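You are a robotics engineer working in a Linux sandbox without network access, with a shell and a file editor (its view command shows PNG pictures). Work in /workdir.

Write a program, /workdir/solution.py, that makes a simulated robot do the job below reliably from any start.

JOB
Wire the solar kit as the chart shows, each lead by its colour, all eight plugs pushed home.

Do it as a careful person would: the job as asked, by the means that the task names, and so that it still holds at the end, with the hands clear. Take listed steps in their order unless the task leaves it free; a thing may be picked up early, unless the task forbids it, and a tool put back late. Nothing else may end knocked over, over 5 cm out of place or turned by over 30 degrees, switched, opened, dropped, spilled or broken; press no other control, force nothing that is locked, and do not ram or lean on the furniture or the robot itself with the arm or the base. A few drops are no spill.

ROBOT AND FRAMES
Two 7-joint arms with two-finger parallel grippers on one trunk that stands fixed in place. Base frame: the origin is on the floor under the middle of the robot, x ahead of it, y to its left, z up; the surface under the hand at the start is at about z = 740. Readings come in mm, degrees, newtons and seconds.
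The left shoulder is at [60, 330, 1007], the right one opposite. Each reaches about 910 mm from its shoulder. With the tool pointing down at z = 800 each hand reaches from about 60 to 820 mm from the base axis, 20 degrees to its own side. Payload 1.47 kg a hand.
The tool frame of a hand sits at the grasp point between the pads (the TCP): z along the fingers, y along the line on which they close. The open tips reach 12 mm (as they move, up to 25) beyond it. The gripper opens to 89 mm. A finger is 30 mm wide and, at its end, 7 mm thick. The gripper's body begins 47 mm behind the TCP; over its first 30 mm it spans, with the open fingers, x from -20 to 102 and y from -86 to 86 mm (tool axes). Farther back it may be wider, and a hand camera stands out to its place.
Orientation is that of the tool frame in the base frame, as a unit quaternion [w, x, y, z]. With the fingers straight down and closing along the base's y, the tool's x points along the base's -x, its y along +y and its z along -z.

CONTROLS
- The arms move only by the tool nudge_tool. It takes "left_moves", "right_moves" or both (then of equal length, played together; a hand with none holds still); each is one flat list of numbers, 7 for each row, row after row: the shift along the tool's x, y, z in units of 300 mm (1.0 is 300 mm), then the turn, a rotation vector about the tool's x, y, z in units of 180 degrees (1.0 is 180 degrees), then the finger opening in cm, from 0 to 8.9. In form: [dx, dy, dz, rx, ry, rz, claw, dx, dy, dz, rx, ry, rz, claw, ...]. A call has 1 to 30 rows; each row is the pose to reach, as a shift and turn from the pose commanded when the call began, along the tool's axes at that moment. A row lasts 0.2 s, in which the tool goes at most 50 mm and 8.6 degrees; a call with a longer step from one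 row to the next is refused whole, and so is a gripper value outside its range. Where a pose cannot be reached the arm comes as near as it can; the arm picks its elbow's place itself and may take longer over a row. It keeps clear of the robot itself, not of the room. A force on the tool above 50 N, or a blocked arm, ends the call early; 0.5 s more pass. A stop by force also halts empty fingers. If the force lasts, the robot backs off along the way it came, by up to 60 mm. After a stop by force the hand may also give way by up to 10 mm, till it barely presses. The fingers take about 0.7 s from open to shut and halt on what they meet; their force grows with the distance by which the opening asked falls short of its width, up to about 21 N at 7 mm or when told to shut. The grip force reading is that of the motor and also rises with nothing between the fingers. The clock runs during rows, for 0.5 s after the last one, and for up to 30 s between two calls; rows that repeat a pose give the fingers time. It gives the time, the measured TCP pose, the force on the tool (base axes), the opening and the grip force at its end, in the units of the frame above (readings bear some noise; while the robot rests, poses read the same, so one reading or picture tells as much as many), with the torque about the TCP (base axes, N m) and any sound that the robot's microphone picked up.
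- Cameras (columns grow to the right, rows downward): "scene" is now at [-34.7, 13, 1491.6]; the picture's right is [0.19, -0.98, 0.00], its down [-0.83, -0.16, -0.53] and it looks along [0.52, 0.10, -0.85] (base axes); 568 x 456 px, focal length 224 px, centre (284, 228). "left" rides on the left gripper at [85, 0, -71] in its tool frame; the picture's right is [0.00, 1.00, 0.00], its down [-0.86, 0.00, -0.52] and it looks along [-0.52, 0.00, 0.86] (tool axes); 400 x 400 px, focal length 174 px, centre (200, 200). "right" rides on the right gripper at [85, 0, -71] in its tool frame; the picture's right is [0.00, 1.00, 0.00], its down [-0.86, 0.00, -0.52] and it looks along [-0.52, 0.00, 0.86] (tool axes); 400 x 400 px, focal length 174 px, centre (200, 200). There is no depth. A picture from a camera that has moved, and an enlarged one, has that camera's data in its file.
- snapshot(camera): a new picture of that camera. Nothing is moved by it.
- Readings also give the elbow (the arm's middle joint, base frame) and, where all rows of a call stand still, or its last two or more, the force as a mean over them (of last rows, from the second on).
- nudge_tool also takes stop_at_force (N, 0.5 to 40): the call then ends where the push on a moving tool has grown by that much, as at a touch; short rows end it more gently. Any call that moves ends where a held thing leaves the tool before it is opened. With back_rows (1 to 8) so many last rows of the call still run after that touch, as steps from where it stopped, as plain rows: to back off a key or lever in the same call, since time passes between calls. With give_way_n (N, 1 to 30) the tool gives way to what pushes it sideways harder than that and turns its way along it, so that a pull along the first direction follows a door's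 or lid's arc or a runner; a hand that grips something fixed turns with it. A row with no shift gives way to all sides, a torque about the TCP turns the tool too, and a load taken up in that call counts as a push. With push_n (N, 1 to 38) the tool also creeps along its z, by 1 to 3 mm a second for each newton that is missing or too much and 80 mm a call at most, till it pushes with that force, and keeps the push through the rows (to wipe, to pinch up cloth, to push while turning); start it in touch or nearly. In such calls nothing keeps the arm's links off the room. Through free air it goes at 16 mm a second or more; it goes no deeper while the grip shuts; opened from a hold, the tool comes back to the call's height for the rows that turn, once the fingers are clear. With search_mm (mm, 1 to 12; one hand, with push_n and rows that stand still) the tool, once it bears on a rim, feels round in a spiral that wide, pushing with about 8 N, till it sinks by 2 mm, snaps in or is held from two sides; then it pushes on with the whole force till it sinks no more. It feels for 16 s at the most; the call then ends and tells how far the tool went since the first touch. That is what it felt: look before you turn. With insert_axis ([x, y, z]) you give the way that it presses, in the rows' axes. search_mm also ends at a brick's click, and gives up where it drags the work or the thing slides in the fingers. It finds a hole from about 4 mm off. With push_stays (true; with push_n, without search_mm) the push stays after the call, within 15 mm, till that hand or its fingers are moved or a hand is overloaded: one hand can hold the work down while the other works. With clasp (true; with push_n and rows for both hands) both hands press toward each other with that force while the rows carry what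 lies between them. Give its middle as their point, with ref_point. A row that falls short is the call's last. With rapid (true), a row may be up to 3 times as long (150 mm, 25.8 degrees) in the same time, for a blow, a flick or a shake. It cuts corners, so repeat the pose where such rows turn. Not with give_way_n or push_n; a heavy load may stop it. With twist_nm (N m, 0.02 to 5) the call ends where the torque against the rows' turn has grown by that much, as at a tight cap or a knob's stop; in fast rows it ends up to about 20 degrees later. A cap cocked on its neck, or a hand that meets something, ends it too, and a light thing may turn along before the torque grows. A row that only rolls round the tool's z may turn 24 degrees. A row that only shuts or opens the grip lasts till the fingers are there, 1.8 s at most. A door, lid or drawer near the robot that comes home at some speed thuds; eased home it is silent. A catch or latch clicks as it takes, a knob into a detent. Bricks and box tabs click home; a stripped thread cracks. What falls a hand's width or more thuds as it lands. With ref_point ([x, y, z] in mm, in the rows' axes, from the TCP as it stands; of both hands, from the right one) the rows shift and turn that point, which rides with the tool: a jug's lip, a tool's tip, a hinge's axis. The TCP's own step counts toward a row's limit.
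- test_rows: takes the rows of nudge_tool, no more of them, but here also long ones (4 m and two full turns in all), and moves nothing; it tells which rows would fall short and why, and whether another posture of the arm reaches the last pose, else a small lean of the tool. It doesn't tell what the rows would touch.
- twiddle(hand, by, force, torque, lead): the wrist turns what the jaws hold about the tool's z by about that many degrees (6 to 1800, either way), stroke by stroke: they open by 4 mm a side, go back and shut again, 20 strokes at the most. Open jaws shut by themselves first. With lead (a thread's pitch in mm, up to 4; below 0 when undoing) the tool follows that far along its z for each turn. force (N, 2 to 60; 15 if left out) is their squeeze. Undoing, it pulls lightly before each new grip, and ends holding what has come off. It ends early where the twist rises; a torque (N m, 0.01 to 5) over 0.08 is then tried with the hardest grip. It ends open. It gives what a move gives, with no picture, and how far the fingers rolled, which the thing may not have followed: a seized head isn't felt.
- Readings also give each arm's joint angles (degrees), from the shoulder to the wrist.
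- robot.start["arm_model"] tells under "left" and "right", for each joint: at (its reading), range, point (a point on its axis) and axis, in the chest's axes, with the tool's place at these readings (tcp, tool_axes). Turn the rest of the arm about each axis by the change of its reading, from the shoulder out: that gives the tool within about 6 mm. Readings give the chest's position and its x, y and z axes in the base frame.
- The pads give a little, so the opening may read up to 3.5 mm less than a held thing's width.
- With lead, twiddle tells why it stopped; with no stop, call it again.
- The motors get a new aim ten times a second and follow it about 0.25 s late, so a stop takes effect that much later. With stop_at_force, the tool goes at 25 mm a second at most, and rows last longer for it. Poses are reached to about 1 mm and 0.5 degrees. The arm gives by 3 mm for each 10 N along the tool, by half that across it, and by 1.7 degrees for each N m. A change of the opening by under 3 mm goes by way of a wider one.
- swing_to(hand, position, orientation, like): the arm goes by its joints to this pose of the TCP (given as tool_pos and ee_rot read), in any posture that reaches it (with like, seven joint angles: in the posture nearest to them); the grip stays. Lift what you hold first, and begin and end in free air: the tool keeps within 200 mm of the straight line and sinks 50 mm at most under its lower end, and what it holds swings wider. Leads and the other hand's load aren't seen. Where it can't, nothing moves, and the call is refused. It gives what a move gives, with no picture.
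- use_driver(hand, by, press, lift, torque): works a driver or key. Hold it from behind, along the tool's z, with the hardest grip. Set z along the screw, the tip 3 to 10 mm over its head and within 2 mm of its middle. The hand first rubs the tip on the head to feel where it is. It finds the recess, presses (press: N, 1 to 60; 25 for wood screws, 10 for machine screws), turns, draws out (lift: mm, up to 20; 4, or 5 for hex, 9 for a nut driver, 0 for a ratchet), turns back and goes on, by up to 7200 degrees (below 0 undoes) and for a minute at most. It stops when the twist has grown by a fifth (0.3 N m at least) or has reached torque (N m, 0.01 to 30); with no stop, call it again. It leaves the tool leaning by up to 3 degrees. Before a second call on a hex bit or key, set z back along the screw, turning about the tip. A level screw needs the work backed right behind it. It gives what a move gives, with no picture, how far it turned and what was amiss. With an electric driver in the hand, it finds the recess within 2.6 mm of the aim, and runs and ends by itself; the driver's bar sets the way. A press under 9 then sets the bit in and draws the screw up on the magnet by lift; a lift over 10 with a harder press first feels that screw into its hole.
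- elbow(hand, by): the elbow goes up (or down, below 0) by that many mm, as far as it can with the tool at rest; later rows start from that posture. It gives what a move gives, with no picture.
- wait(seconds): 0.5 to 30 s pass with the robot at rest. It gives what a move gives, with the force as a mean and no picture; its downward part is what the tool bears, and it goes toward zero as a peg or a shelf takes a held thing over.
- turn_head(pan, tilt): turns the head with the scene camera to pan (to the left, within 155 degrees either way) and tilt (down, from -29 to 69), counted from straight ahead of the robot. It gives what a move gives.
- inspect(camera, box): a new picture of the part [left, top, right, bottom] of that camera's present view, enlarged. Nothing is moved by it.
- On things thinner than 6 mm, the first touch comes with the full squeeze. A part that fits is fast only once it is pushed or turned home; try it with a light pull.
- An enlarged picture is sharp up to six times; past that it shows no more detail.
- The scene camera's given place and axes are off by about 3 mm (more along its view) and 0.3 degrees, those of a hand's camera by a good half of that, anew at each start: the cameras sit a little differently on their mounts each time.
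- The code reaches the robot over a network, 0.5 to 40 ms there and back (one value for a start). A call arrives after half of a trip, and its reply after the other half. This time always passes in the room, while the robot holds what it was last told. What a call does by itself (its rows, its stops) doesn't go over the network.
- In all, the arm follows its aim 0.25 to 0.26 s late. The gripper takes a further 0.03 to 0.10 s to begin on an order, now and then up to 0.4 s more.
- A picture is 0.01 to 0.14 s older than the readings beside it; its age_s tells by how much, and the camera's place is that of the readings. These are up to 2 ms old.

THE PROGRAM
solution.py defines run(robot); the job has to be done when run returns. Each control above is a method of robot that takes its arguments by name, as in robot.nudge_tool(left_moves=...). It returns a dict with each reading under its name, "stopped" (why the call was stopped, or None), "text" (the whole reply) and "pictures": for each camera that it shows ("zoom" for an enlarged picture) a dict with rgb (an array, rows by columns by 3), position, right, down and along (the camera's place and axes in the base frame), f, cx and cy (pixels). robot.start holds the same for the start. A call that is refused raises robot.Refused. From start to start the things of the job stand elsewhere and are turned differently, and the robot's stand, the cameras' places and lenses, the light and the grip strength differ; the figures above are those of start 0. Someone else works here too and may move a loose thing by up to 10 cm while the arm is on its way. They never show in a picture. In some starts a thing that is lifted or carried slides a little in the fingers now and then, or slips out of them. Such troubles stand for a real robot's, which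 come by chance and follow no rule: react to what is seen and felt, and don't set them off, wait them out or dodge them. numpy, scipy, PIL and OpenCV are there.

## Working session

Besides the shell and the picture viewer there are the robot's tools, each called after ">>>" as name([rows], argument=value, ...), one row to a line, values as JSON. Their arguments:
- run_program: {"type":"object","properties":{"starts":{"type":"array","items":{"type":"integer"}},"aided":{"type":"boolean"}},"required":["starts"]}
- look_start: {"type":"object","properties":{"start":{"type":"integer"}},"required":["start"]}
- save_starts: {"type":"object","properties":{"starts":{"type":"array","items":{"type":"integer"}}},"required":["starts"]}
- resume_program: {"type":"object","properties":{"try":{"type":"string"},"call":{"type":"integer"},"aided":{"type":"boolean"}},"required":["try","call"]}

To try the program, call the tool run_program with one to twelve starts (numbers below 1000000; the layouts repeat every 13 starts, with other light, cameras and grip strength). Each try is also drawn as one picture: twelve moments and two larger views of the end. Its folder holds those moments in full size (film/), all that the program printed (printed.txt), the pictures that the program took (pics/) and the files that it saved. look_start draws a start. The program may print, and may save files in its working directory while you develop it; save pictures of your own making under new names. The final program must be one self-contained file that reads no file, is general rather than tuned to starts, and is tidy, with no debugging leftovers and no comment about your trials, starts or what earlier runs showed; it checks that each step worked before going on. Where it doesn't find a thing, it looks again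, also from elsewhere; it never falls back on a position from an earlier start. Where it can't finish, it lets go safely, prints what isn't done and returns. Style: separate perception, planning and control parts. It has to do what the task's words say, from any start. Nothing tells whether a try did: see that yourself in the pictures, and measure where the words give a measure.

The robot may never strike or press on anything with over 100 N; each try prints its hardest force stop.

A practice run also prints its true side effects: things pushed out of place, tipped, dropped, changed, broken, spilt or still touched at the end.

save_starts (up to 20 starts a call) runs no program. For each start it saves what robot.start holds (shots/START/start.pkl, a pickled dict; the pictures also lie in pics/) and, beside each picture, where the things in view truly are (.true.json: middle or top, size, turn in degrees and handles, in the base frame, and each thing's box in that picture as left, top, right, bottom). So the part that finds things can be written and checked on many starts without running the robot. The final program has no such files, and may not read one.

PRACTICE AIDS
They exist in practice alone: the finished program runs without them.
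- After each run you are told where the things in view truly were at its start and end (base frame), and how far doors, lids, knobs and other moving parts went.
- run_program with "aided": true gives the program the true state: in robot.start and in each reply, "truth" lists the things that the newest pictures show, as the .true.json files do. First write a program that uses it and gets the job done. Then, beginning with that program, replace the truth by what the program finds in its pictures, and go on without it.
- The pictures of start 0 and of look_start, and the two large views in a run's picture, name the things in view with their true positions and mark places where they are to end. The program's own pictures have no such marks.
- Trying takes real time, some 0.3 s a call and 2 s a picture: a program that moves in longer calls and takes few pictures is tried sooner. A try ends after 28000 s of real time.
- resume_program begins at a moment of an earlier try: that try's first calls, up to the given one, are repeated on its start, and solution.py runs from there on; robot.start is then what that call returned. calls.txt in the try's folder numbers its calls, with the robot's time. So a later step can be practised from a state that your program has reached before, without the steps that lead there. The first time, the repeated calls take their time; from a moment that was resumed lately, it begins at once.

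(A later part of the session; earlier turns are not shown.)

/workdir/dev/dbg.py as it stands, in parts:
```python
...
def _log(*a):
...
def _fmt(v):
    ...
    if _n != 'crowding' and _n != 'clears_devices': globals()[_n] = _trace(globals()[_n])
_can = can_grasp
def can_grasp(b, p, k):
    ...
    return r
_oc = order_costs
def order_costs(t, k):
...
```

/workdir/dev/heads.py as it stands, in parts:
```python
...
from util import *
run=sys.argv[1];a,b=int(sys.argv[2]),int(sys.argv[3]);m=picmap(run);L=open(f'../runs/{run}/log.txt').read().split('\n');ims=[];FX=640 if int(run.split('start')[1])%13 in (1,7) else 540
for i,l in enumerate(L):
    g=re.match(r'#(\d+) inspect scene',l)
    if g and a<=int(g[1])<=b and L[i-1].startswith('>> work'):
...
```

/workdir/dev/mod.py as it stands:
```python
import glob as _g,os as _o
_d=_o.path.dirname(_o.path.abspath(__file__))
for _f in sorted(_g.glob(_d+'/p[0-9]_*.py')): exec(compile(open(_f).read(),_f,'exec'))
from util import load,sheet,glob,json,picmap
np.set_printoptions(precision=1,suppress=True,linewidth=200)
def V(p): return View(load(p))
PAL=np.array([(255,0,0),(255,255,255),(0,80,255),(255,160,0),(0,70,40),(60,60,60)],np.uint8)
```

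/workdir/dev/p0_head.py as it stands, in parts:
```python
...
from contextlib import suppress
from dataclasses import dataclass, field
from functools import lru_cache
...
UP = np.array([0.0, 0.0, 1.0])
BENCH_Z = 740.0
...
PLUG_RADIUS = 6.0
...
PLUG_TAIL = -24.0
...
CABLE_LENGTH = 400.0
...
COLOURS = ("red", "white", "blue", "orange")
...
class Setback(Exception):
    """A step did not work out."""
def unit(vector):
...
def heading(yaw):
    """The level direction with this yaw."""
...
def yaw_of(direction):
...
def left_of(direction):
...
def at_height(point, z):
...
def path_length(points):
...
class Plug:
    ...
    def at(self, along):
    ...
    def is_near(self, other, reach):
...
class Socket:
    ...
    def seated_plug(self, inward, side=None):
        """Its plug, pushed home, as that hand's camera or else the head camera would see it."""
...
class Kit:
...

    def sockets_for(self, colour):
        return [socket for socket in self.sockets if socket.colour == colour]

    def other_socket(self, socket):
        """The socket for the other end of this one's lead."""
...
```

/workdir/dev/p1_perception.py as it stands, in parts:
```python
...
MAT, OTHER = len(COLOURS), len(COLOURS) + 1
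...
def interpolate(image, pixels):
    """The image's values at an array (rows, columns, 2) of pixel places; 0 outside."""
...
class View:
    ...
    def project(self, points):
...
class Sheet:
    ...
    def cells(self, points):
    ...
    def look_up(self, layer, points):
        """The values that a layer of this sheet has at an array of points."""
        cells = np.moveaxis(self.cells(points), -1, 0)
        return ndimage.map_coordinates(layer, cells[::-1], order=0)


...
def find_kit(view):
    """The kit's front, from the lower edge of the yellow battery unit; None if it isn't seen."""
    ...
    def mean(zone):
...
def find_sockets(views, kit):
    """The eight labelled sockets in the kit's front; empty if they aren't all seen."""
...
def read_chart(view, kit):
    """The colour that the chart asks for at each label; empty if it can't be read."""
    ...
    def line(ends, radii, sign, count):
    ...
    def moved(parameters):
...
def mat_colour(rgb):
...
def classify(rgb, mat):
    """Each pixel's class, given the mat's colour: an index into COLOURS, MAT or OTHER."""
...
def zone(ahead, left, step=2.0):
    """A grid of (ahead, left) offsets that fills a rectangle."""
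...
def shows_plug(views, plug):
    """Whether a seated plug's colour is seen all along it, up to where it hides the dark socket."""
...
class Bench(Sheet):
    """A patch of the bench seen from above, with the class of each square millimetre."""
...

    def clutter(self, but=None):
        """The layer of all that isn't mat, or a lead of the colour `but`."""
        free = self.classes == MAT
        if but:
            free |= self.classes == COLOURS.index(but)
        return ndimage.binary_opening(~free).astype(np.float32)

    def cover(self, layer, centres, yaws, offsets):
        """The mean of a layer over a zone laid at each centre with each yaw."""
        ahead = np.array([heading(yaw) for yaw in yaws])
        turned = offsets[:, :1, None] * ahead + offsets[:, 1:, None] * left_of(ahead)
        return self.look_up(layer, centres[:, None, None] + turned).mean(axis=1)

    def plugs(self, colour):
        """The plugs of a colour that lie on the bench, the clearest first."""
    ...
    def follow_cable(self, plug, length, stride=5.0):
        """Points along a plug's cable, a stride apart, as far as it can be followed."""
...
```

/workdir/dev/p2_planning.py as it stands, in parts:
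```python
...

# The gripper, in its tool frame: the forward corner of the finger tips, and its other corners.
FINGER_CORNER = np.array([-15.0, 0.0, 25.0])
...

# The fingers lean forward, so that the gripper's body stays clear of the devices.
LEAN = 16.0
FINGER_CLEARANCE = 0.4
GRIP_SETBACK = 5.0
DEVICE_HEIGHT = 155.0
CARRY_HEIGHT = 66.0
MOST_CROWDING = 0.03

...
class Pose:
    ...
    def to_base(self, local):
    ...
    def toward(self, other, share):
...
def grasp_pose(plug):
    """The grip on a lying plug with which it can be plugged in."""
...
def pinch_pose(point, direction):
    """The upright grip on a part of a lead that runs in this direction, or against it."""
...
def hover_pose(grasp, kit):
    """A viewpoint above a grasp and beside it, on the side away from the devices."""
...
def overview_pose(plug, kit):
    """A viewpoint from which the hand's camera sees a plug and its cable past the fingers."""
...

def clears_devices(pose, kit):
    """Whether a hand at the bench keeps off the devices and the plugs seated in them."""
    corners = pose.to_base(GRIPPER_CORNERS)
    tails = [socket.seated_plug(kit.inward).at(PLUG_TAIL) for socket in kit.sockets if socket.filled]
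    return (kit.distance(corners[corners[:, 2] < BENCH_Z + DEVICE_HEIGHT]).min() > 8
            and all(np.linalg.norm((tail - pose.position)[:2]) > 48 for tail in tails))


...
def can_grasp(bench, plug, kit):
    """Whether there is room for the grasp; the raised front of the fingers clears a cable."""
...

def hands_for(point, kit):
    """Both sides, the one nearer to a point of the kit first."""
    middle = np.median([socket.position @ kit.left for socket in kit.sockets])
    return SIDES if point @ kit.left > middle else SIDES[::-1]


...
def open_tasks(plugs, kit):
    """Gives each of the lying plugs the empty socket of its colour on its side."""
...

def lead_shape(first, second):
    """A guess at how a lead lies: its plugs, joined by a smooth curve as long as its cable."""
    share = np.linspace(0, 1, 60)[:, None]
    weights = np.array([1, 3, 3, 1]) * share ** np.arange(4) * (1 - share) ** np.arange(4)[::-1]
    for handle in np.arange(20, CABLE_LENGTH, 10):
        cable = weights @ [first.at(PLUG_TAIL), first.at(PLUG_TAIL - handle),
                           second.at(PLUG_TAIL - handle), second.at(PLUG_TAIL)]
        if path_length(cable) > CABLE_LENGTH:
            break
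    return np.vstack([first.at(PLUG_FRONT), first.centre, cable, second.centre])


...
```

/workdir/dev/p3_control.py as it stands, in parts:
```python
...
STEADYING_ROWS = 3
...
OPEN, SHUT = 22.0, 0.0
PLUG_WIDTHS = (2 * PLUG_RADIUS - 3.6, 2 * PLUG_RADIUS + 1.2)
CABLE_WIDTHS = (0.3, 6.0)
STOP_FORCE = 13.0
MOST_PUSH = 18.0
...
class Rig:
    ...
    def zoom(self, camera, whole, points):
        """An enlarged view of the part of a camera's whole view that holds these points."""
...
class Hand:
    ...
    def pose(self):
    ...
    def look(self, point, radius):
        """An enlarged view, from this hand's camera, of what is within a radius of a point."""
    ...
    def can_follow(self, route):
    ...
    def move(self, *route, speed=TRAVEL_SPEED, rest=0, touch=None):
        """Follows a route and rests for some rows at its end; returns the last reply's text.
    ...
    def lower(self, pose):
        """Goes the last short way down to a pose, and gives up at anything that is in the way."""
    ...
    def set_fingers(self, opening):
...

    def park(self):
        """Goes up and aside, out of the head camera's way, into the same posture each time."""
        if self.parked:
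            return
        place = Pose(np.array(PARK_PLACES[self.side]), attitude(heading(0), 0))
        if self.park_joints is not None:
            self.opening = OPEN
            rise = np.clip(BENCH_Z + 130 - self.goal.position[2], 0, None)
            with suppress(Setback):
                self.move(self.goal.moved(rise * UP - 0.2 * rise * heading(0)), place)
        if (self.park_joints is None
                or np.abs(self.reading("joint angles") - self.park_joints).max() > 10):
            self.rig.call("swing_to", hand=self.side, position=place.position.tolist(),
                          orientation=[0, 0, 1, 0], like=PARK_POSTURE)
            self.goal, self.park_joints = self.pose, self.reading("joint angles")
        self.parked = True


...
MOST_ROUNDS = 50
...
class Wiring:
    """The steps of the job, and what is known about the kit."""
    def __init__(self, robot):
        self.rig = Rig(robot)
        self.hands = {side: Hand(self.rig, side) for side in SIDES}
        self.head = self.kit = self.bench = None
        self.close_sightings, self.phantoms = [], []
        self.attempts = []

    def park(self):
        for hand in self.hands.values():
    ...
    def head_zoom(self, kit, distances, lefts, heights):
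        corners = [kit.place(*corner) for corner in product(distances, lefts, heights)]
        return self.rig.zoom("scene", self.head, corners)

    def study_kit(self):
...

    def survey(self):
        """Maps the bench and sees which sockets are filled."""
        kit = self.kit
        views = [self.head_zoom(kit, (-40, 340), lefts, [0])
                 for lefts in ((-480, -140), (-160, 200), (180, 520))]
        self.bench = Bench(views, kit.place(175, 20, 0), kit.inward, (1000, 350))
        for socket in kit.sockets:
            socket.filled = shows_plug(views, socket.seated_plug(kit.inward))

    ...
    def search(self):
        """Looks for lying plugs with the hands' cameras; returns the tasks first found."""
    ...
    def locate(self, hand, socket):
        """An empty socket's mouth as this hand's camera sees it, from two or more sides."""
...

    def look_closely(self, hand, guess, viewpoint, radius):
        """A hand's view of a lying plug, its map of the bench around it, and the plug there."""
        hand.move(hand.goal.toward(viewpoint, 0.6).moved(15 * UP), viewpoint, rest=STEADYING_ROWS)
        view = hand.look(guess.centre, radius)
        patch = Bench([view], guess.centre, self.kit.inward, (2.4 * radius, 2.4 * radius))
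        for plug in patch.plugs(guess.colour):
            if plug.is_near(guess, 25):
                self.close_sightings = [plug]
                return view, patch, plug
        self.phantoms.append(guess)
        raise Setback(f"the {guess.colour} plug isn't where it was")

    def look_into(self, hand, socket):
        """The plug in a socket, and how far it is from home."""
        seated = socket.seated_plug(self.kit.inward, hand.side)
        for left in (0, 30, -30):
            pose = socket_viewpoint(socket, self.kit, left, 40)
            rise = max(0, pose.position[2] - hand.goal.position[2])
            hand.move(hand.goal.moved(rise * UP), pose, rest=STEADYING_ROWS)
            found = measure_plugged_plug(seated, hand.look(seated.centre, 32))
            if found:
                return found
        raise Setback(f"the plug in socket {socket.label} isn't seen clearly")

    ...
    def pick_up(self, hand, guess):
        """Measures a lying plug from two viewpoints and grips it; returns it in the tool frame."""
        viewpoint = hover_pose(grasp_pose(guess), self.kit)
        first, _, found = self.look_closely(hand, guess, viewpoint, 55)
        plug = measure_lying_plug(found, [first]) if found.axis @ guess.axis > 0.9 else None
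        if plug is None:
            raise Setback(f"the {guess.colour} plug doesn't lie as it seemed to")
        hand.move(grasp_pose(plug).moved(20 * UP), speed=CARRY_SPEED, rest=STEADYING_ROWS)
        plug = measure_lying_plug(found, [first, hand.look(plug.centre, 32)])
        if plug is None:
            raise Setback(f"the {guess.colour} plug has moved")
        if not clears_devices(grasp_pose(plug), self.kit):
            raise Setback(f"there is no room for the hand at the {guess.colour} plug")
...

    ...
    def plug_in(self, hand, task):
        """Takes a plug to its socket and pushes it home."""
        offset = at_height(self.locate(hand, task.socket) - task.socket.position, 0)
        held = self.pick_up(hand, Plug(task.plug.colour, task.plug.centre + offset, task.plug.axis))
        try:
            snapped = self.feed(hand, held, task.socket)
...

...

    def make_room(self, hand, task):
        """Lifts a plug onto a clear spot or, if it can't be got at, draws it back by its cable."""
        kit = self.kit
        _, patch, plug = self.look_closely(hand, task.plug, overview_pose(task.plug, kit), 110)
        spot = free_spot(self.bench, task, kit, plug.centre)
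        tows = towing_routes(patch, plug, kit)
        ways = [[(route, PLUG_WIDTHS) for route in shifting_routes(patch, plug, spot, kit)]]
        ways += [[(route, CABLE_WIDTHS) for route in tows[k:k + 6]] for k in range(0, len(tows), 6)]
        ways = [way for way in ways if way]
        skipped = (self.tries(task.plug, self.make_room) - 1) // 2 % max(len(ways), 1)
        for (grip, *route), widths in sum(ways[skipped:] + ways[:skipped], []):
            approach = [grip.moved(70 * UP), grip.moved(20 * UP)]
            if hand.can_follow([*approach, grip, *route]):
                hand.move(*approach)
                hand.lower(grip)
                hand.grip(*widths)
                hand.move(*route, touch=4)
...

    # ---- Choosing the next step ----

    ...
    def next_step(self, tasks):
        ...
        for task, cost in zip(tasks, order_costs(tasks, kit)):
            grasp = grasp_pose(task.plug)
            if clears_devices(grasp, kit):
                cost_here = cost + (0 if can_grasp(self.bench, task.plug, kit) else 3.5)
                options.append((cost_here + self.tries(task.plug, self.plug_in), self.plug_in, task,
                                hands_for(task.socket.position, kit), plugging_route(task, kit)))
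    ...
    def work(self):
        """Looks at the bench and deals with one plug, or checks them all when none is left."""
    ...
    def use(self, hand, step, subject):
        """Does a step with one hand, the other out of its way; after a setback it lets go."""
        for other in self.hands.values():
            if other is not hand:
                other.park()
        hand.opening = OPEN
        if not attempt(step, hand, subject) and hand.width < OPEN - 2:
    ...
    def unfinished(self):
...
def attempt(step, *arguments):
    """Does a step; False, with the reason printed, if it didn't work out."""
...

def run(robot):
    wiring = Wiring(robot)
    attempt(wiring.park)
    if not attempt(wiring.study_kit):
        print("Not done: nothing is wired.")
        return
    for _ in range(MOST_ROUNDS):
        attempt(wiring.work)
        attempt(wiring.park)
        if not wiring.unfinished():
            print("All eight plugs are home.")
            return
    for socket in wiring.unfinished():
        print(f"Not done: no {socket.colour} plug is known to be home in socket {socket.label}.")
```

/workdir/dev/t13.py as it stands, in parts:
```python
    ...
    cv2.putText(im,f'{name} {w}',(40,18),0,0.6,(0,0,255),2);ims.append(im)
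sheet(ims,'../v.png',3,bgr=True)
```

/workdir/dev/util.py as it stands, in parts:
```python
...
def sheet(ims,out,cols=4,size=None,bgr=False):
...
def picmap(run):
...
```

```bash
cd /workdir/dev; mkdir -p old/v011; cp p[0-9]_*.py dbg.py inj.py old/v011/
python - <<'EOF'
import re
def sub(f,a,b,n=1):
    s=open(f).read(); assert s.count(a)>=1,(f,a); 
    if n==1: assert s.count(a)==1,(f,a,s.count(a))
    open(f,'w').write(s.replace(a,b))
def between(f,a,b,new):
    s=open(f).read(); i=s.index(a); j=s.index(b,i) if b else len(s)
    open(f,'w').write(s[:i]+new+s[j:])
P0,P1,P2,P3='p0_head.py','p1_perception.py','p2_planning.py','p3_control.py'

sub(P0,'''    def sockets_for(self, colour):''','''    def shift(self, vector):
        self.foot = self.foot + vector
        for socket in self.sockets:
            socket.position = socket.position + vector

    def sockets_for(self, colour):''')

between(P1,'    def clutter(self, but=None):','    def cover(','''    def clutter(self, but=None, width=3):
        """The layer of all that is at least so wide and isn't mat or a lead of the colour `but`."""
        free = self.classes == MAT
        if but:
            free |= self.classes == COLOURS.index(but)
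        shape = cv2.getStructuringElement(cv2.MORPH_ELLIPSE, (width, width))
        return cv2.morphologyEx((~free).astype(np.float32), cv2.MORPH_OPEN, shape)

''')

between(P2,'# The gripper, in its tool frame','# The fingers lean forward','''# The slightly open gripper, in its tool frame: the finger tips' forward corner, and all corners.
FINGER_CORNER = np.array([-15.0, 0.0, 25.0])
FINGER_WIDTH = 30.0
GRIPPER_CORNERS = np.array([(x, sign * y, z) for sign in (1, -1) for x, y, z in (
    (-15, 18, 25), (15, 18, 25), (-8, 63, -42), (8, 63, -42), (-22, 51, -47), (32, 51, -47),
    (-56, 18, -79), (-36, 50, -110), (110, 14, -80))])

''')
between(P2,'def clears_devices(','def hands_for(','''def device_clearance(pose, kit):
    """How far a hand at the bench stays in front of the devices."""
    corners = pose.to_base(GRIPPER_CORNERS)
    return kit.distance(corners[corners[:, 2] < BENCH_Z + DEVICE_HEIGHT]).min()


def has_room(pose, kit, margin=10):
    """Whether a hand at the bench keeps a margin to the devices and the plugs seated in them."""
    seated = [socket.seated_plug(kit.inward) for socket in kit.sockets if socket.filled]
    gaps = [np.hypot(*(plug.at(PLUG_TAIL) - pose.position)[:2]) - 36 for plug in seated]
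    return min([device_clearance(pose, kit), *gaps]) > margin


def crowding(bench, clutter, centre, direction, length=(-17, 17)):
    """How much of the room that the fingers need on both sides of a part of a lead is taken."""
    beside = zone(length, (10.5, 19.5), 1.5)
    offsets = np.vstack([beside, beside * (1, -1)])
    return bench.cover(clutter, centre[None], [yaw_of(direction)], offsets).item()


def covering(bench, clutter, centre, direction, width):
    """How much of a strip along a part of a lead, as long as the fingers are wide, is taken."""
    offsets = zone((-FINGER_WIDTH / 2, FINGER_WIDTH / 2), (-width / 2, width / 2), 1.5)
    return bench.cover(clutter, centre[None], [yaw_of(direction)], offsets).item()


def lies_free(bench, plug):
    """Whether no lead is in the way of a plug's grasp; the fingers' raised front clears a cable."""
    clutter, place = bench.clutter(), (plug.centre, plug.axis)
    taken = (crowding(bench, clutter, *place, (-20, -4))
             + covering(bench, bench.clutter(plug.colour), *place, PLUG_RADIUS))
    return taken < MOST_CROWDING and crowding(bench, clutter, *place, (-4, 12)) < 8 * MOST_CROWDING


''')
between(P2,'def lead_shape(',None,'''def cable_shape(start, end, end_is_held=True):
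    """A guess at how a cable lies between two plugs: a smooth curve of its length."""
    share = np.linspace(0, 1, 60)[:, None]
    weights = np.array([1, 3, 3, 1]) * share ** np.arange(4) * (1 - share) ** np.arange(4)[::-1]
    first, last = start.at(PLUG_TAIL), end.at(PLUG_TAIL)
    for handle in np.arange(20, CABLE_LENGTH, 10):
        bend = first - handle * start.axis
        cable = weights @ [first, bend, last - handle * end.axis if end_is_held
                           else bend + (last - first) / 3, last]
        if path_length(cable) > CABLE_LENGTH:
            break
    return cable


def swivelled(plug, seated):
    """A lying plug as its cable will turn it once the lead's other plug is seated."""
    cable = cable_shape(seated, plug, end_is_held=False)
    return Plug(plug.colour, plug.centre, heading(yaw_of(plug.centre - cable[-12])))


def order_costs(tasks, kit):
    """For each task the trouble to be expected from cables in the way, if it is done first."""
    seated = {socket: socket.seated_plug(kit.inward) for socket in kit.sockets}
    lying = {task.socket: task.plug for task in tasks}
    other = {socket: kit.other_socket(socket) for socket in kit.sockets}
    turned = {socket: swivelled(plug, seated[other[socket]]) if other[socket] in lying else plug
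              for socket, plug in lying.items()}
    leads = [lead for lead in map(kit.sockets_for, COLOURS)
             if all(socket.filled or socket in lying for socket in lead)]

    def plug_of(socket, waiting):
        if socket not in waiting:
            return seated[socket]
        return lying[socket] if other[socket] in waiting else turned[socket]

    @lru_cache(maxsize=None)
    def shape(first, second):
        return np.vstack([first.centre, cable_shape(first, second), second.centre])

    @lru_cache(maxsize=None)
    def awkwardness(plug):
        return 2.0 * (device_clearance(grasp_pose(plug), kit) < 15) + 0.3 * (1 - plug.axis @ kit.inward)

    def trouble(socket, waiting):
        plug, other_plug = plug_of(socket, waiting), plug_of(other[socket], waiting)
        shapes = [shape(*(plug_of(end, waiting) for end in lead))
                  for lead in leads if socket not in lead] + [shape(plug, other_plug)[15:]]
        gaps = np.array([np.hypot(*(points - plug.at(-5)).T[:2]).min() for points in shapes])
        # A taut cable drags its other end along.
        span = np.linalg.norm(socket.position - other_plug.centre)
        drag = max(0.0, span / CABLE_LENGTH - 0.8) * (other[socket] in waiting)
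        return np.exp(-(gaps / 40) ** 2).sum() + 4 * drag + awkwardness(plug)

    def cost(socket, waiting):
        return trouble(socket, waiting) + least_cost(waiting - {socket})

    @lru_cache(maxsize=None)
    def least_cost(waiting):
        return min((cost(socket, waiting) for socket in waiting), default=0)

    return [cost(task.socket, frozenset(lying)) for task in tasks]


# ---- Making room ---------------------------------------------------------------------

@dataclass
class Shift:
    """A way to move a plug: a pinch on its lead, the widths that may have, and where it goes."""
    cost: float
    grip: Pose
    widths: tuple
    route: list


def spot_costs(bench, task, kit):
    """For each place on the bench, how badly it suits a task's plug."""
    comes_along = np.linalg.norm(bench.points - task.plug.at(-15), axis=2) < 45
    clutter = np.where(comes_along, bench.clutter(task.plug.colour), bench.clutter())
    taken = cv2.GaussianBlur(cv2.blur(clutter, (44, 50)), (0, 0), 6)
    distance = kit.distance(bench.points)
    return 3000 * taken + 5 * (np.maximum(100 - distance, 0) + np.maximum(distance - 220, 0))


def free_spot(bench, task, kit, near):
    """A task's plug as it would lie, pointing at the devices, at a clear place near a point."""
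    from_other = bench.points - task.other_plug.centre
    own_side = np.sign((task.socket.position - task.other_socket.position) @ kit.left) * kit.left
    # A cable loops if its plug is pushed back or past the other one, and must not come taut.
    costs = (spot_costs(bench, task, kit) + 0.5 * np.linalg.norm(bench.points - near, axis=2)
             + 0.5 * np.maximum((near - bench.points) @ kit.inward, 0)
             + np.maximum(60 - from_other @ own_side, 0)
             + 3 * np.maximum(np.linalg.norm(from_other, axis=2) - 0.7 * CABLE_LENGTH, 0))
    middle = bench.points.reshape(-1, 3)[costs.argmin()]
    return Plug(task.plug.colour, at_height(middle, BENCH_Z + PLUG_RADIUS), kit.inward)


def lifts(bench, task, kit):
    """Ways to lift a plug onto a clear spot, with a pinch on its body that may rest on cables."""
    plug, spot = task.plug, free_spot(bench, task, kit, task.plug.centre)
    needed = (yaw_of(spot.axis) - yaw_of(plug.axis) + 180) % 360 - 180
    clutter, foreign, bulky = bench.clutter(), bench.clutter(plug.colour), bench.clutter(width=9)
    for along in (0, 12, -12):
        place = (plug.at(along), plug.axis)
        cost = (abs(along) + 100 * crowding(bench, clutter, *place)
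                + 1000 * crowding(bench, bulky, *place)
                + 1000 * covering(bench, foreign, *place, 2 * PLUG_RADIUS))
        for share, way in product((1, 0.5), (1, -1)):
            axis = heading(yaw_of(plug.axis) + share * needed)
            grip = pinch_pose(plug.at(along), way * plug.axis).moved(2 * UP)
            end = pinch_pose(spot.centre + along * axis, way * axis).moved(3.5 * UP)
            yield Shift(cost + 0.4 * (1 - share) * abs(needed) - 10 * way * plug.axis @ kit.inward,
                        grip, PLUG_WIDTHS, [grip.moved(35 * UP), end.moved(35 * UP), end])


def tows(bench, task, kit):
    """Ways to drag a plug to a clearer place by its cable, which then runs straight to the hand."""
    plug = task.plug
    spots = at_height(plug.centre, 0) + zone((-120, 120), (-120, 120), 9) @ np.eye(3)[:2]
    drags = spots - at_height(plug.centre, 0)
    lengths, ways = np.linalg.norm(drags, axis=1), unit(drags)
    costs = (bench.look_up(spot_costs(bench, task, kit), spots) + 0.3 * lengths
             + 10 * np.maximum(40 - lengths, 0) + 40 * (1 + ways @ kit.inward))
    clutter, foreign = bench.clutter(), bench.clutter(plug.colour)
    path = bench.follow_cable(plug, 0.6 * CABLE_LENGTH)
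    for index in range(3, len(path) - 3, 2):
        point = path[index - 2:index + 3].mean(axis=0)
        direction = unit(path[index - 3] - path[index + 3])
        length = path_length(path[:index + 1])
        ends = plug.centre + drags + 0.95 * (length - PLUG_TAIL) * ways
        spans = np.linalg.norm(ends - task.other_plug.at(PLUG_TAIL), axis=1)
        totals = (costs + 3 * np.maximum(spans - 0.85 * (CABLE_LENGTH - length), 0)
                  + 5 * np.maximum(kit.distance(ends) - 300, 0) + 40 * (1 + ways @ direction))
        taken = (crowding(bench, clutter, point, direction)
                 + covering(bench, foreign, point, direction, 3 * PLUG_RADIUS))
        for way in (direction, -direction):
            grip, end = pinch_pose(point, way), pinch_pose(ends[totals.argmin()], way).moved(4 * UP)
            cost = 30 + 0.3 * length + 1000 * taken + 0.3 * totals.min() - 10 * way @ kit.inward
            yield Shift(cost, grip, CABLE_WIDTHS, [grip.moved(14 * UP), end.moved(10 * UP), end])


def shifts(bench, task, kit, pinched):
    """The ways to move a plug, the best first; a pinch where one was tried before comes later."""
    def cost(shift):
        nearby = sum(np.linalg.norm(shift.grip.position - place) < 25 for place in pinched)
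        return shift.cost + 80 * nearby

    return sorted((shift for shift in (*lifts(bench, task, kit), *tows(bench, task, kit))
                   if has_room(shift.grip, kit) and has_room(shift.route[-1], kit)), key=cost)
''')
sub(P2,'''GRIP_SETBACK = 5.0
''','''GRIP_SETBACK = 5.0
PLUG_WIDTHS = (2 * PLUG_RADIUS - 3.6, 2 * PLUG_RADIUS + 1.2)
CABLE_WIDTHS = (0.3, 6.0)
''')
sub(P3,'''PLUG_WIDTHS = (2 * PLUG_RADIUS - 3.6, 2 * PLUG_RADIUS + 1.2)
CABLE_WIDTHS = (0.3, 6.0)
''','')
sub(P3,'''        self.head = self.kit = self.bench = None
        self.close_sightings, self.phantoms = [], []
        self.attempts = []
''','''        self.head = self.kit = self.bench = None
        self.head_error = np.zeros(3)
        self.close_sightings, self.phantoms = [], []
        self.attempts, self.pinched = [], []
''')
sub(P3,'''        return self.rig.zoom("scene", self.head, corners)
''','''        view = self.rig.zoom("scene", self.head, corners + self.head_error)
        view.eye = view.eye - self.head_error
        return view
''')
sub(P3,'''    def survey(self):''','''    def align_head(self):
        """Makes the head camera agree with a hand's camera, which is the more exact."""
        for socket, hand in product(self.kit.sockets[2:5], self.hands.values()):
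            self.park(but=hand)
            if attempt(self.locate, hand, socket):
                self.head_error = at_height(socket.position - socket.seen_by[hand.side], 0)
                self.kit.shift(-self.head_error)
                return

    def survey(self):''')
sub(P3,'''    def park(self):
        for hand in self.hands.values():
            hand.park()
''','''    def park(self, but=None):
        for hand in self.hands.values():
            if hand is not but:
                hand.park()
''')
sub(P3,'''        for other in self.hands.values():
            if other is not hand:
                other.park()
''','''        self.park(but=hand)
''')
sub(P3,'''        if not clears_devices(grasp_pose(plug), self.kit):''','''        if not has_room(grasp_pose(plug), self.kit, margin=4):''')
sub(P3,'''        offset = at_height(self.locate(hand, task.socket) - task.socket.position, 0)
        held = self.pick_up(hand, Plug(task.plug.colour, task.plug.centre + offset, task.plug.axis))
''','''        self.locate(hand, task.socket)
        held = self.pick_up(hand, task.plug)
''')
between(P3,'    def make_room(','    # ---- Choosing','''    def make_room(self, hand, task):
        """Lifts a plug onto a clear spot or, if it can't be got at, drags it there by its cable."""
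        _, plug = self.look_closely(hand, task.plug, overview_pose(task.plug, self.kit))
        for shift in shifts(self.bench, replace(task, plug=plug), self.kit, self.pinched):
            approach = [shift.grip.moved(70 * UP), shift.grip.moved(20 * UP)]
            if hand.can_follow([*approach, shift.grip, *shift.route]):
                self.pinched.append(shift.grip.position)
                hand.move(*approach)
                hand.lower(shift.grip)
                hand.grip(*shift.widths)
                hand.move(*shift.route, touch=4)
                hand.set_fingers(OPEN)
                return
        raise Setback(f"the {hand.side} hand can't get at the {plug.colour} plug")

''')
between(P3,'    def look_closely(','    def look_into(','''    def look_closely(self, hand, guess, viewpoint):
        """A hand's view of a lying plug, and the plug as it is seen there."""
        hand.move(hand.goal.toward(viewpoint, 0.6).moved(15 * UP), viewpoint, rest=STEADYING_ROWS)
        view = hand.look(guess.centre, 55)
        for plug in Bench([view], guess.centre, self.kit.inward, (130, 130)).plugs(guess.colour):
            if plug.is_near(guess, 25):
                self.close_sightings = [plug]
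                return view, plug
        self.phantoms.append(guess)
        raise Setback(f"the {guess.colour} plug isn't where it was")

''')
sub(P3,'''        viewpoint = hover_pose(grasp_pose(guess), self.kit)
        first, _, found = self.look_closely(hand, guess, viewpoint, 55)
''','''        first, found = self.look_closely(hand, guess, hover_pose(grasp_pose(guess), self.kit))
''')
sub(P3,'''            grasp = grasp_pose(task.plug)
            if clears_devices(grasp, kit):
                cost_here = cost + (0 if can_grasp(self.bench, task.plug, kit) else 3.5)
''','''            if has_room(grasp_pose(task.plug), kit):
                cost_here = cost + (0 if lies_free(self.bench, task.plug) else 3.5)
''')
sub(P0,'import dataclass, field','import dataclass, field, replace')
between(P3,'def run(robot):',None,'''def run(robot):
    wiring = Wiring(robot)
    attempt(wiring.park)
    if not attempt(wiring.study_kit):
        print("Not done: nothing is wired.")
        return
    attempt(wiring.align_head)
    attempt(wiring.park)
    for _ in range(MOST_ROUNDS):
        attempt(wiring.work)
        attempt(wiring.park)
        if not wiring.unfinished():
            print("All eight plugs are home.")
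            return
    for socket in wiring.unfinished():
        fault = "isn't known to be home" if socket.filled else "is missing"
        print(f"Not done: the {socket.colour} plug in socket {socket.label} {fault}.")
''')
s=open('dbg.py').read()
i=s.index('_can = can_grasp'); j=s.index('_oc = order_costs')
s=s[:i]+'''_can = lies_free
def lies_free(b, p):
    r = _can(b, p)
    if not r: _log('  = no room', _fmt(p))
    return r
_sh = shifts
def shifts(*a):
    r = _sh(*a); _log('  = shifts', len(r), ' | '.join('%.0f %s %s->%s' % (s.cost, 'lift' if s.widths is PLUG_WIDTHS else 'tow', s.grip.position[:2], s.route[-1].position[:2]) for s in r[:3])); return r
'''+s[j:]
open('dbg.py','w').write(s)
EOF
python build.py dbg
cat > t14.py <<'EOF'
# offline: pinch plans on recorded surveys.  usage: t14.py RUN n n RUN n ...
from mod import *
import sys,re,time
def scene(run,k):
    m=picmap(run); ns=sorted(m)
    L=open(f'../runs/{run}/log.txt').read()
    first=int(re.search(r'>> work.*\n#(\d+)',L)[1])
    heads=[n for n in ns if n<first and f'#{n} inspect scene' in L][-3:]
    a,b,chart=[V(m[n]) for n in heads]
    kit=find_kit(a); kit.sockets=find_sockets([a,b],kit); w=read_chart(chart,kit)
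    for s in kit.sockets: s.colour=w[s.label]
    views=[V(m[k+j]) for j in range(3)]
    B=Bench(views,kit.place(175,20,0),kit.inward,(1000,350))
    for s in kit.sockets: s.filled=shows_plug(views,s.seated_plug(kit.inward))
    return kit,B,open_tasks([p for c in COLOURS for p in B.plugs(c)],kit)
if __name__=='__main__':
  ims=[]
  for a in sys.argv[1:]:
    if '_' in a: run=a;continue
    kit,B,T=scene(run,int(a))
    im=B.rgb.astype(np.uint8).copy(); c=lambda p:tuple(int(v) for v in B.cells(p))
    for t in T:
        if has_room(grasp_pose(t.plug),kit) and lies_free(B,t.plug): cv2.circle(im,c(t.plug.centre),14,(0,255,0),1);continue
        t0=time.time();S=shifts(B,t,kit,[])
        for p in B.follow_cable(t.plug,240): cv2.circle(im,c(p),1,(0,0,0),-1)
        for s,col in zip([next((s for s in S if s.widths is w),None) for w in (PLUG_WIDTHS,CABLE_WIDTHS)],((255,255,0),(255,0,255))):
            if s is None: continue
            for sg in (1,-1): cv2.line(im,c(s.grip.to_base(np.array([15,sg*14,0]))),c(s.grip.to_base(np.array([-15,sg*14,0]))),col,3)
            cv2.arrowedLine(im,c(s.grip.position),c(s.route[-1].position),col,1,tipLength=0.1)
            cv2.putText(im,'%.0f'%s.cost,c(s.route[-1].position),0,0.5,col,1)
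    im=im[:,220:820].copy(); cv2.putText(im,run[-6:]+' #'+a,(4,340),0,0.6,(255,255,0),2); ims.append(im)
  sheet(ims,'../v.png',3)
EOF
python t14.py 011_start3 341 421 476 509 557 594 011_start4 257 313 011_start10 326 357 442 469 011_start7 440 459 010_start21 260
```

```text
1593 lines/workdir/dev/p0_head.py:46: RuntimeWarning: invalid value encountered in divide
  return vector / np.linalg.norm(vector, axis=-1, keepdims=True)
Traceback (most recent call last):
  File "/workdir/dev/t14.py", line 20, in <module>
    kit,B,T=scene(run,int(a))
            ~~~~~^^^^^^^^^^^^
  File "/workdir/dev/t14.py", line 12, in scene
    views=[V(m[k+j]) for j in range(3)]
             ~^^^^^
KeyError: 260
```

View /workdir/v.png

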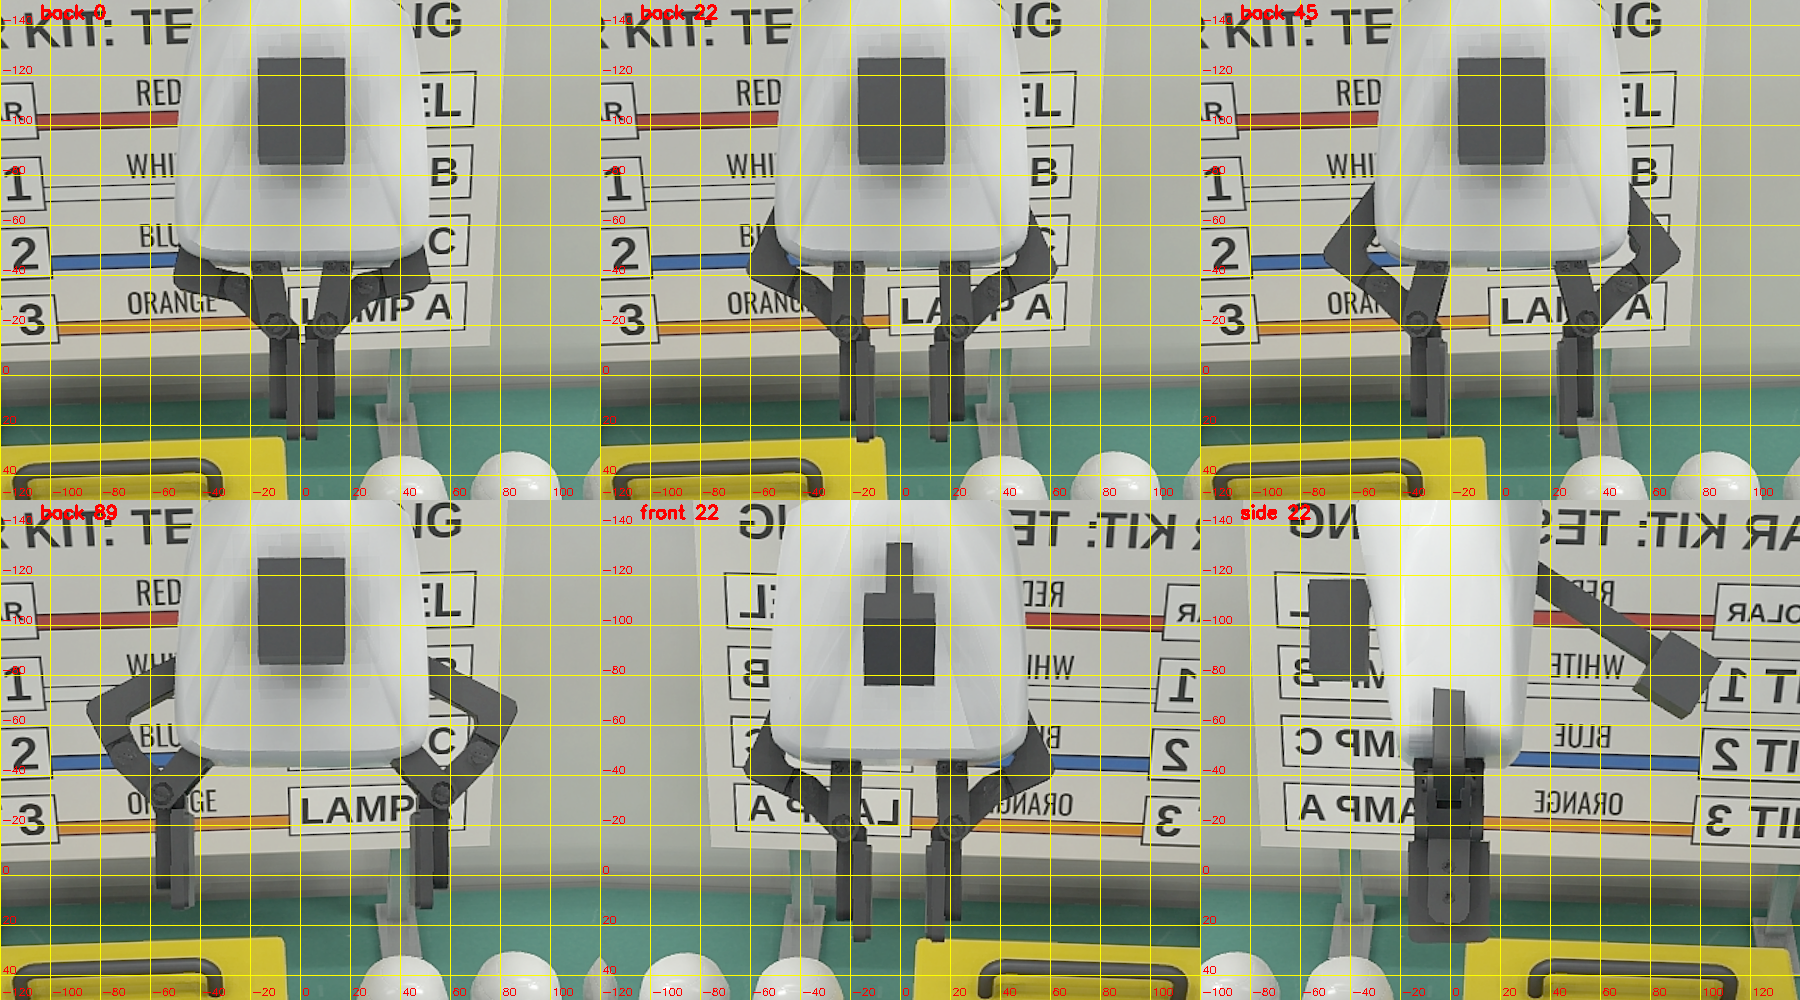

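```bash
cd /workdir/dev; cat > ed.py <<'EOF'
def sub(f,a,b):
    s=open(f).read(); assert s.count(a)==1,(f,a,s.count(a))
    open(f,'w').write(s.replace(a,b))
def between(f,a,b,new):
    s=open(f).read(); assert s.count(a)==1,(f,a,s.count(a)); i=s.index(a); j=s.index(b,i) if b else len(s)
    open(f,'w').write(s[:i]+new+s[j:])
P0,P1,P2,P3='p0_head.py','p1_perception.py','p2_planning.py','p3_control.py'
EOF
python - <<'EOF'
from ed import *
between(P2,'    spots = at_height(plug.centre, 0)','    clutter, foreign = bench.clutter(), bench.clutter(plug.colour)\n    path','''    ways = np.repeat([heading(yaw) for yaw in range(0, 360, 10)], 9, axis=0)
    drags = np.tile(np.linspace(40, 120, 9), 36)
    spots = plug.centre + drags[:, None] * ways
    costs = (bench.look_up(spot_costs(bench, task, kit), spots) + 0.3 * drags
             + 40 * (1 + ways @ kit.inward))
''')
sub(P2,'ends = plug.centre + drags + 0.95','ends = spots + 0.95')
sub(P1,'cells[::-1], order=0)','cells[::-1], order=0, mode="nearest")')
EOF
rm ../v.png; python t14.py 011_start3 341 421 476 509 557 594 011_start4 257 313 011_start10 326 357 442 469 011_start7 440 459 011_start8 256 && echo ok
```

```text
ok
```

View /workdir/v.png

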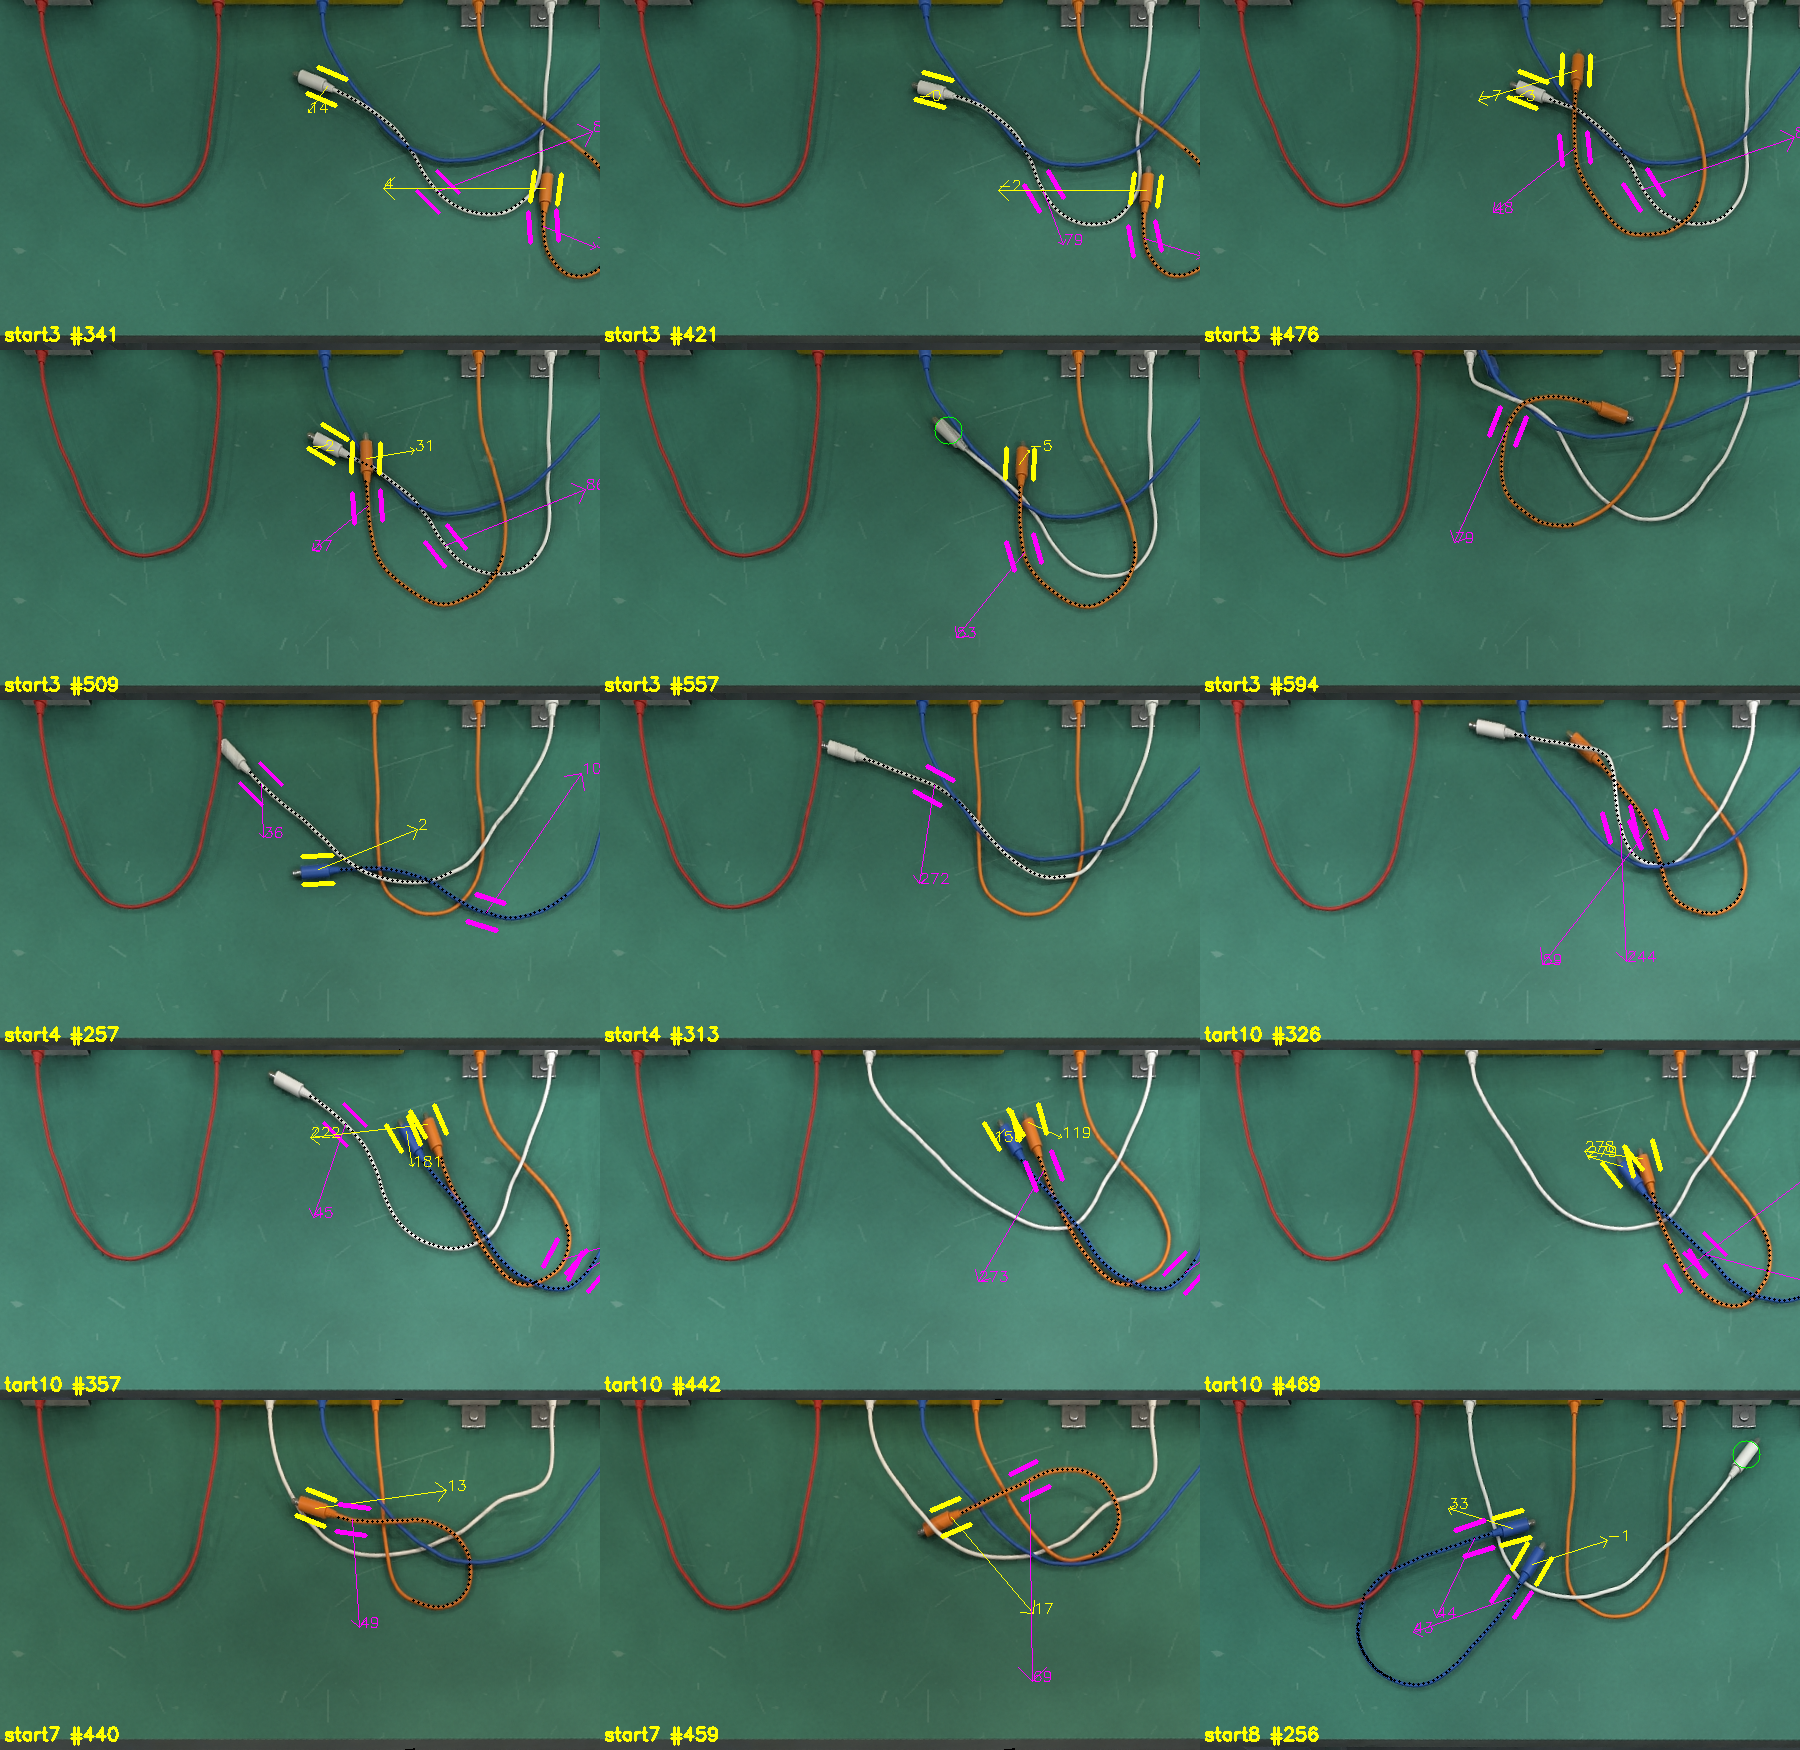

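```bash
cd /workdir/dev; cat > t15.py <<'EOF'
from mod import *
import re
res=[]
for d in sorted(glob.glob('../runs/01[01]_*')):
    run=d.split('/')[-1]; m=picmap(run); n=None
    for l in open(d+'/log.txt'):
        g=re.match(r'#(\d+) inspect',l)
        if g:n=int(g[1])
        g=re.match(r'  = measure_lying_plug .*\[\., \.\]\] -> Plug\((\w+) \[(.*)\] yaw (\S+) pitch (\S+)\)',l)
        if not g: continue
        p=Plug(g[1],np.array(g[2].split(),float),heading(float(g[3]))); v=V(m[n])
        pts=p.centre+zone((-20,14),(-10,10),0.5)@np.array([p.axis,left_of(p.axis)])
        c=classify(interpolate(v.rgb,v.project(pts[None])),mat_colour(v.rgb))[0]
        f=((c<MAT)&(c!=COLOURS.index(p.colour)))
        B=Bench([v],p.centre,p.axis,(60,60))
        f2=covering(B,B.clutter(p.colour)*(B.classes!=OTHER),p.at(-4),p.axis,20)
        res.append((round(f2,3),round(f.mean(),3),run,n,p.colour))
res.sort(reverse=True);print(len(res))
for r in res[:24]:print(r)
ims=[]
for r in res[:18]:
    im=cv2.resize(cv2.imread(picmap(r[2])[r[3]]),(280,280),interpolation=cv2.INTER_AREA);cv2.putText(im,'%s %s %.2f'%(r[2][2:],r[3],r[0]),(4,18),0,0.5,(0,255,255),2);ims.append(im)
sheet(ims,'../v.png',6,bgr=True)
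EOF
python t15.py
```

```text
227
(0.214, np.float64(0.193), '011_start3', 564, 'white')
(0.085, np.float64(0.128), '011_start9', 288, 'blue')
(0.082, np.float64(0.093), '011_start5', 379, 'white')
(0.024, np.float64(0.062), '010_start19', 272, 'red')
(0.01, np.float64(0.028), '011_start0', 428, 'blue')
(0.007, np.float64(0.049), '011_start3', 498, 'orange')
(0.007, np.float64(0.02), '011_start4', 95, 'blue')
(0.003, np.float64(0.006), '010_start17', 86, 'blue')
(0.0, np.float64(0.043), '011_start1', 477, 'red')
(0.0, np.float64(0.035), '011_start5', 433, 'red')
(0.0, np.float64(0.034), '011_start5', 231, 'red')
(0.0, np.float64(0.034), '010_start24', 223, 'red')
(0.0, np.float64(0.031), '011_start5', 252, 'red')
(0.0, np.float64(0.031), '011_start0', 482, 'red')
(0.0, np.float64(0.03), '010_start21', 155, 'red')
(0.0, np.float64(0.03), '010_start16', 184, 'red')
(0.0, np.float64(0.029), '010_start20', 259, 'orange')
(0.0, np.float64(0.029), '010_start18', 227, 'red')
(0.0, np.float64(0.028), '011_start10', 254, 'red')
(0.0, np.float64(0.028), '010_start17', 241, 'red')
(0.0, np.float64(0.027), '010_start25', 286, 'red')
(0.0, np.float64(0.027), '010_start17', 142, 'red')
(0.0, np.float64(0.027), '010_start15', 160, 'red')
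(0.0, np.float64(0.026), '011_start3', 195, 'red')
```

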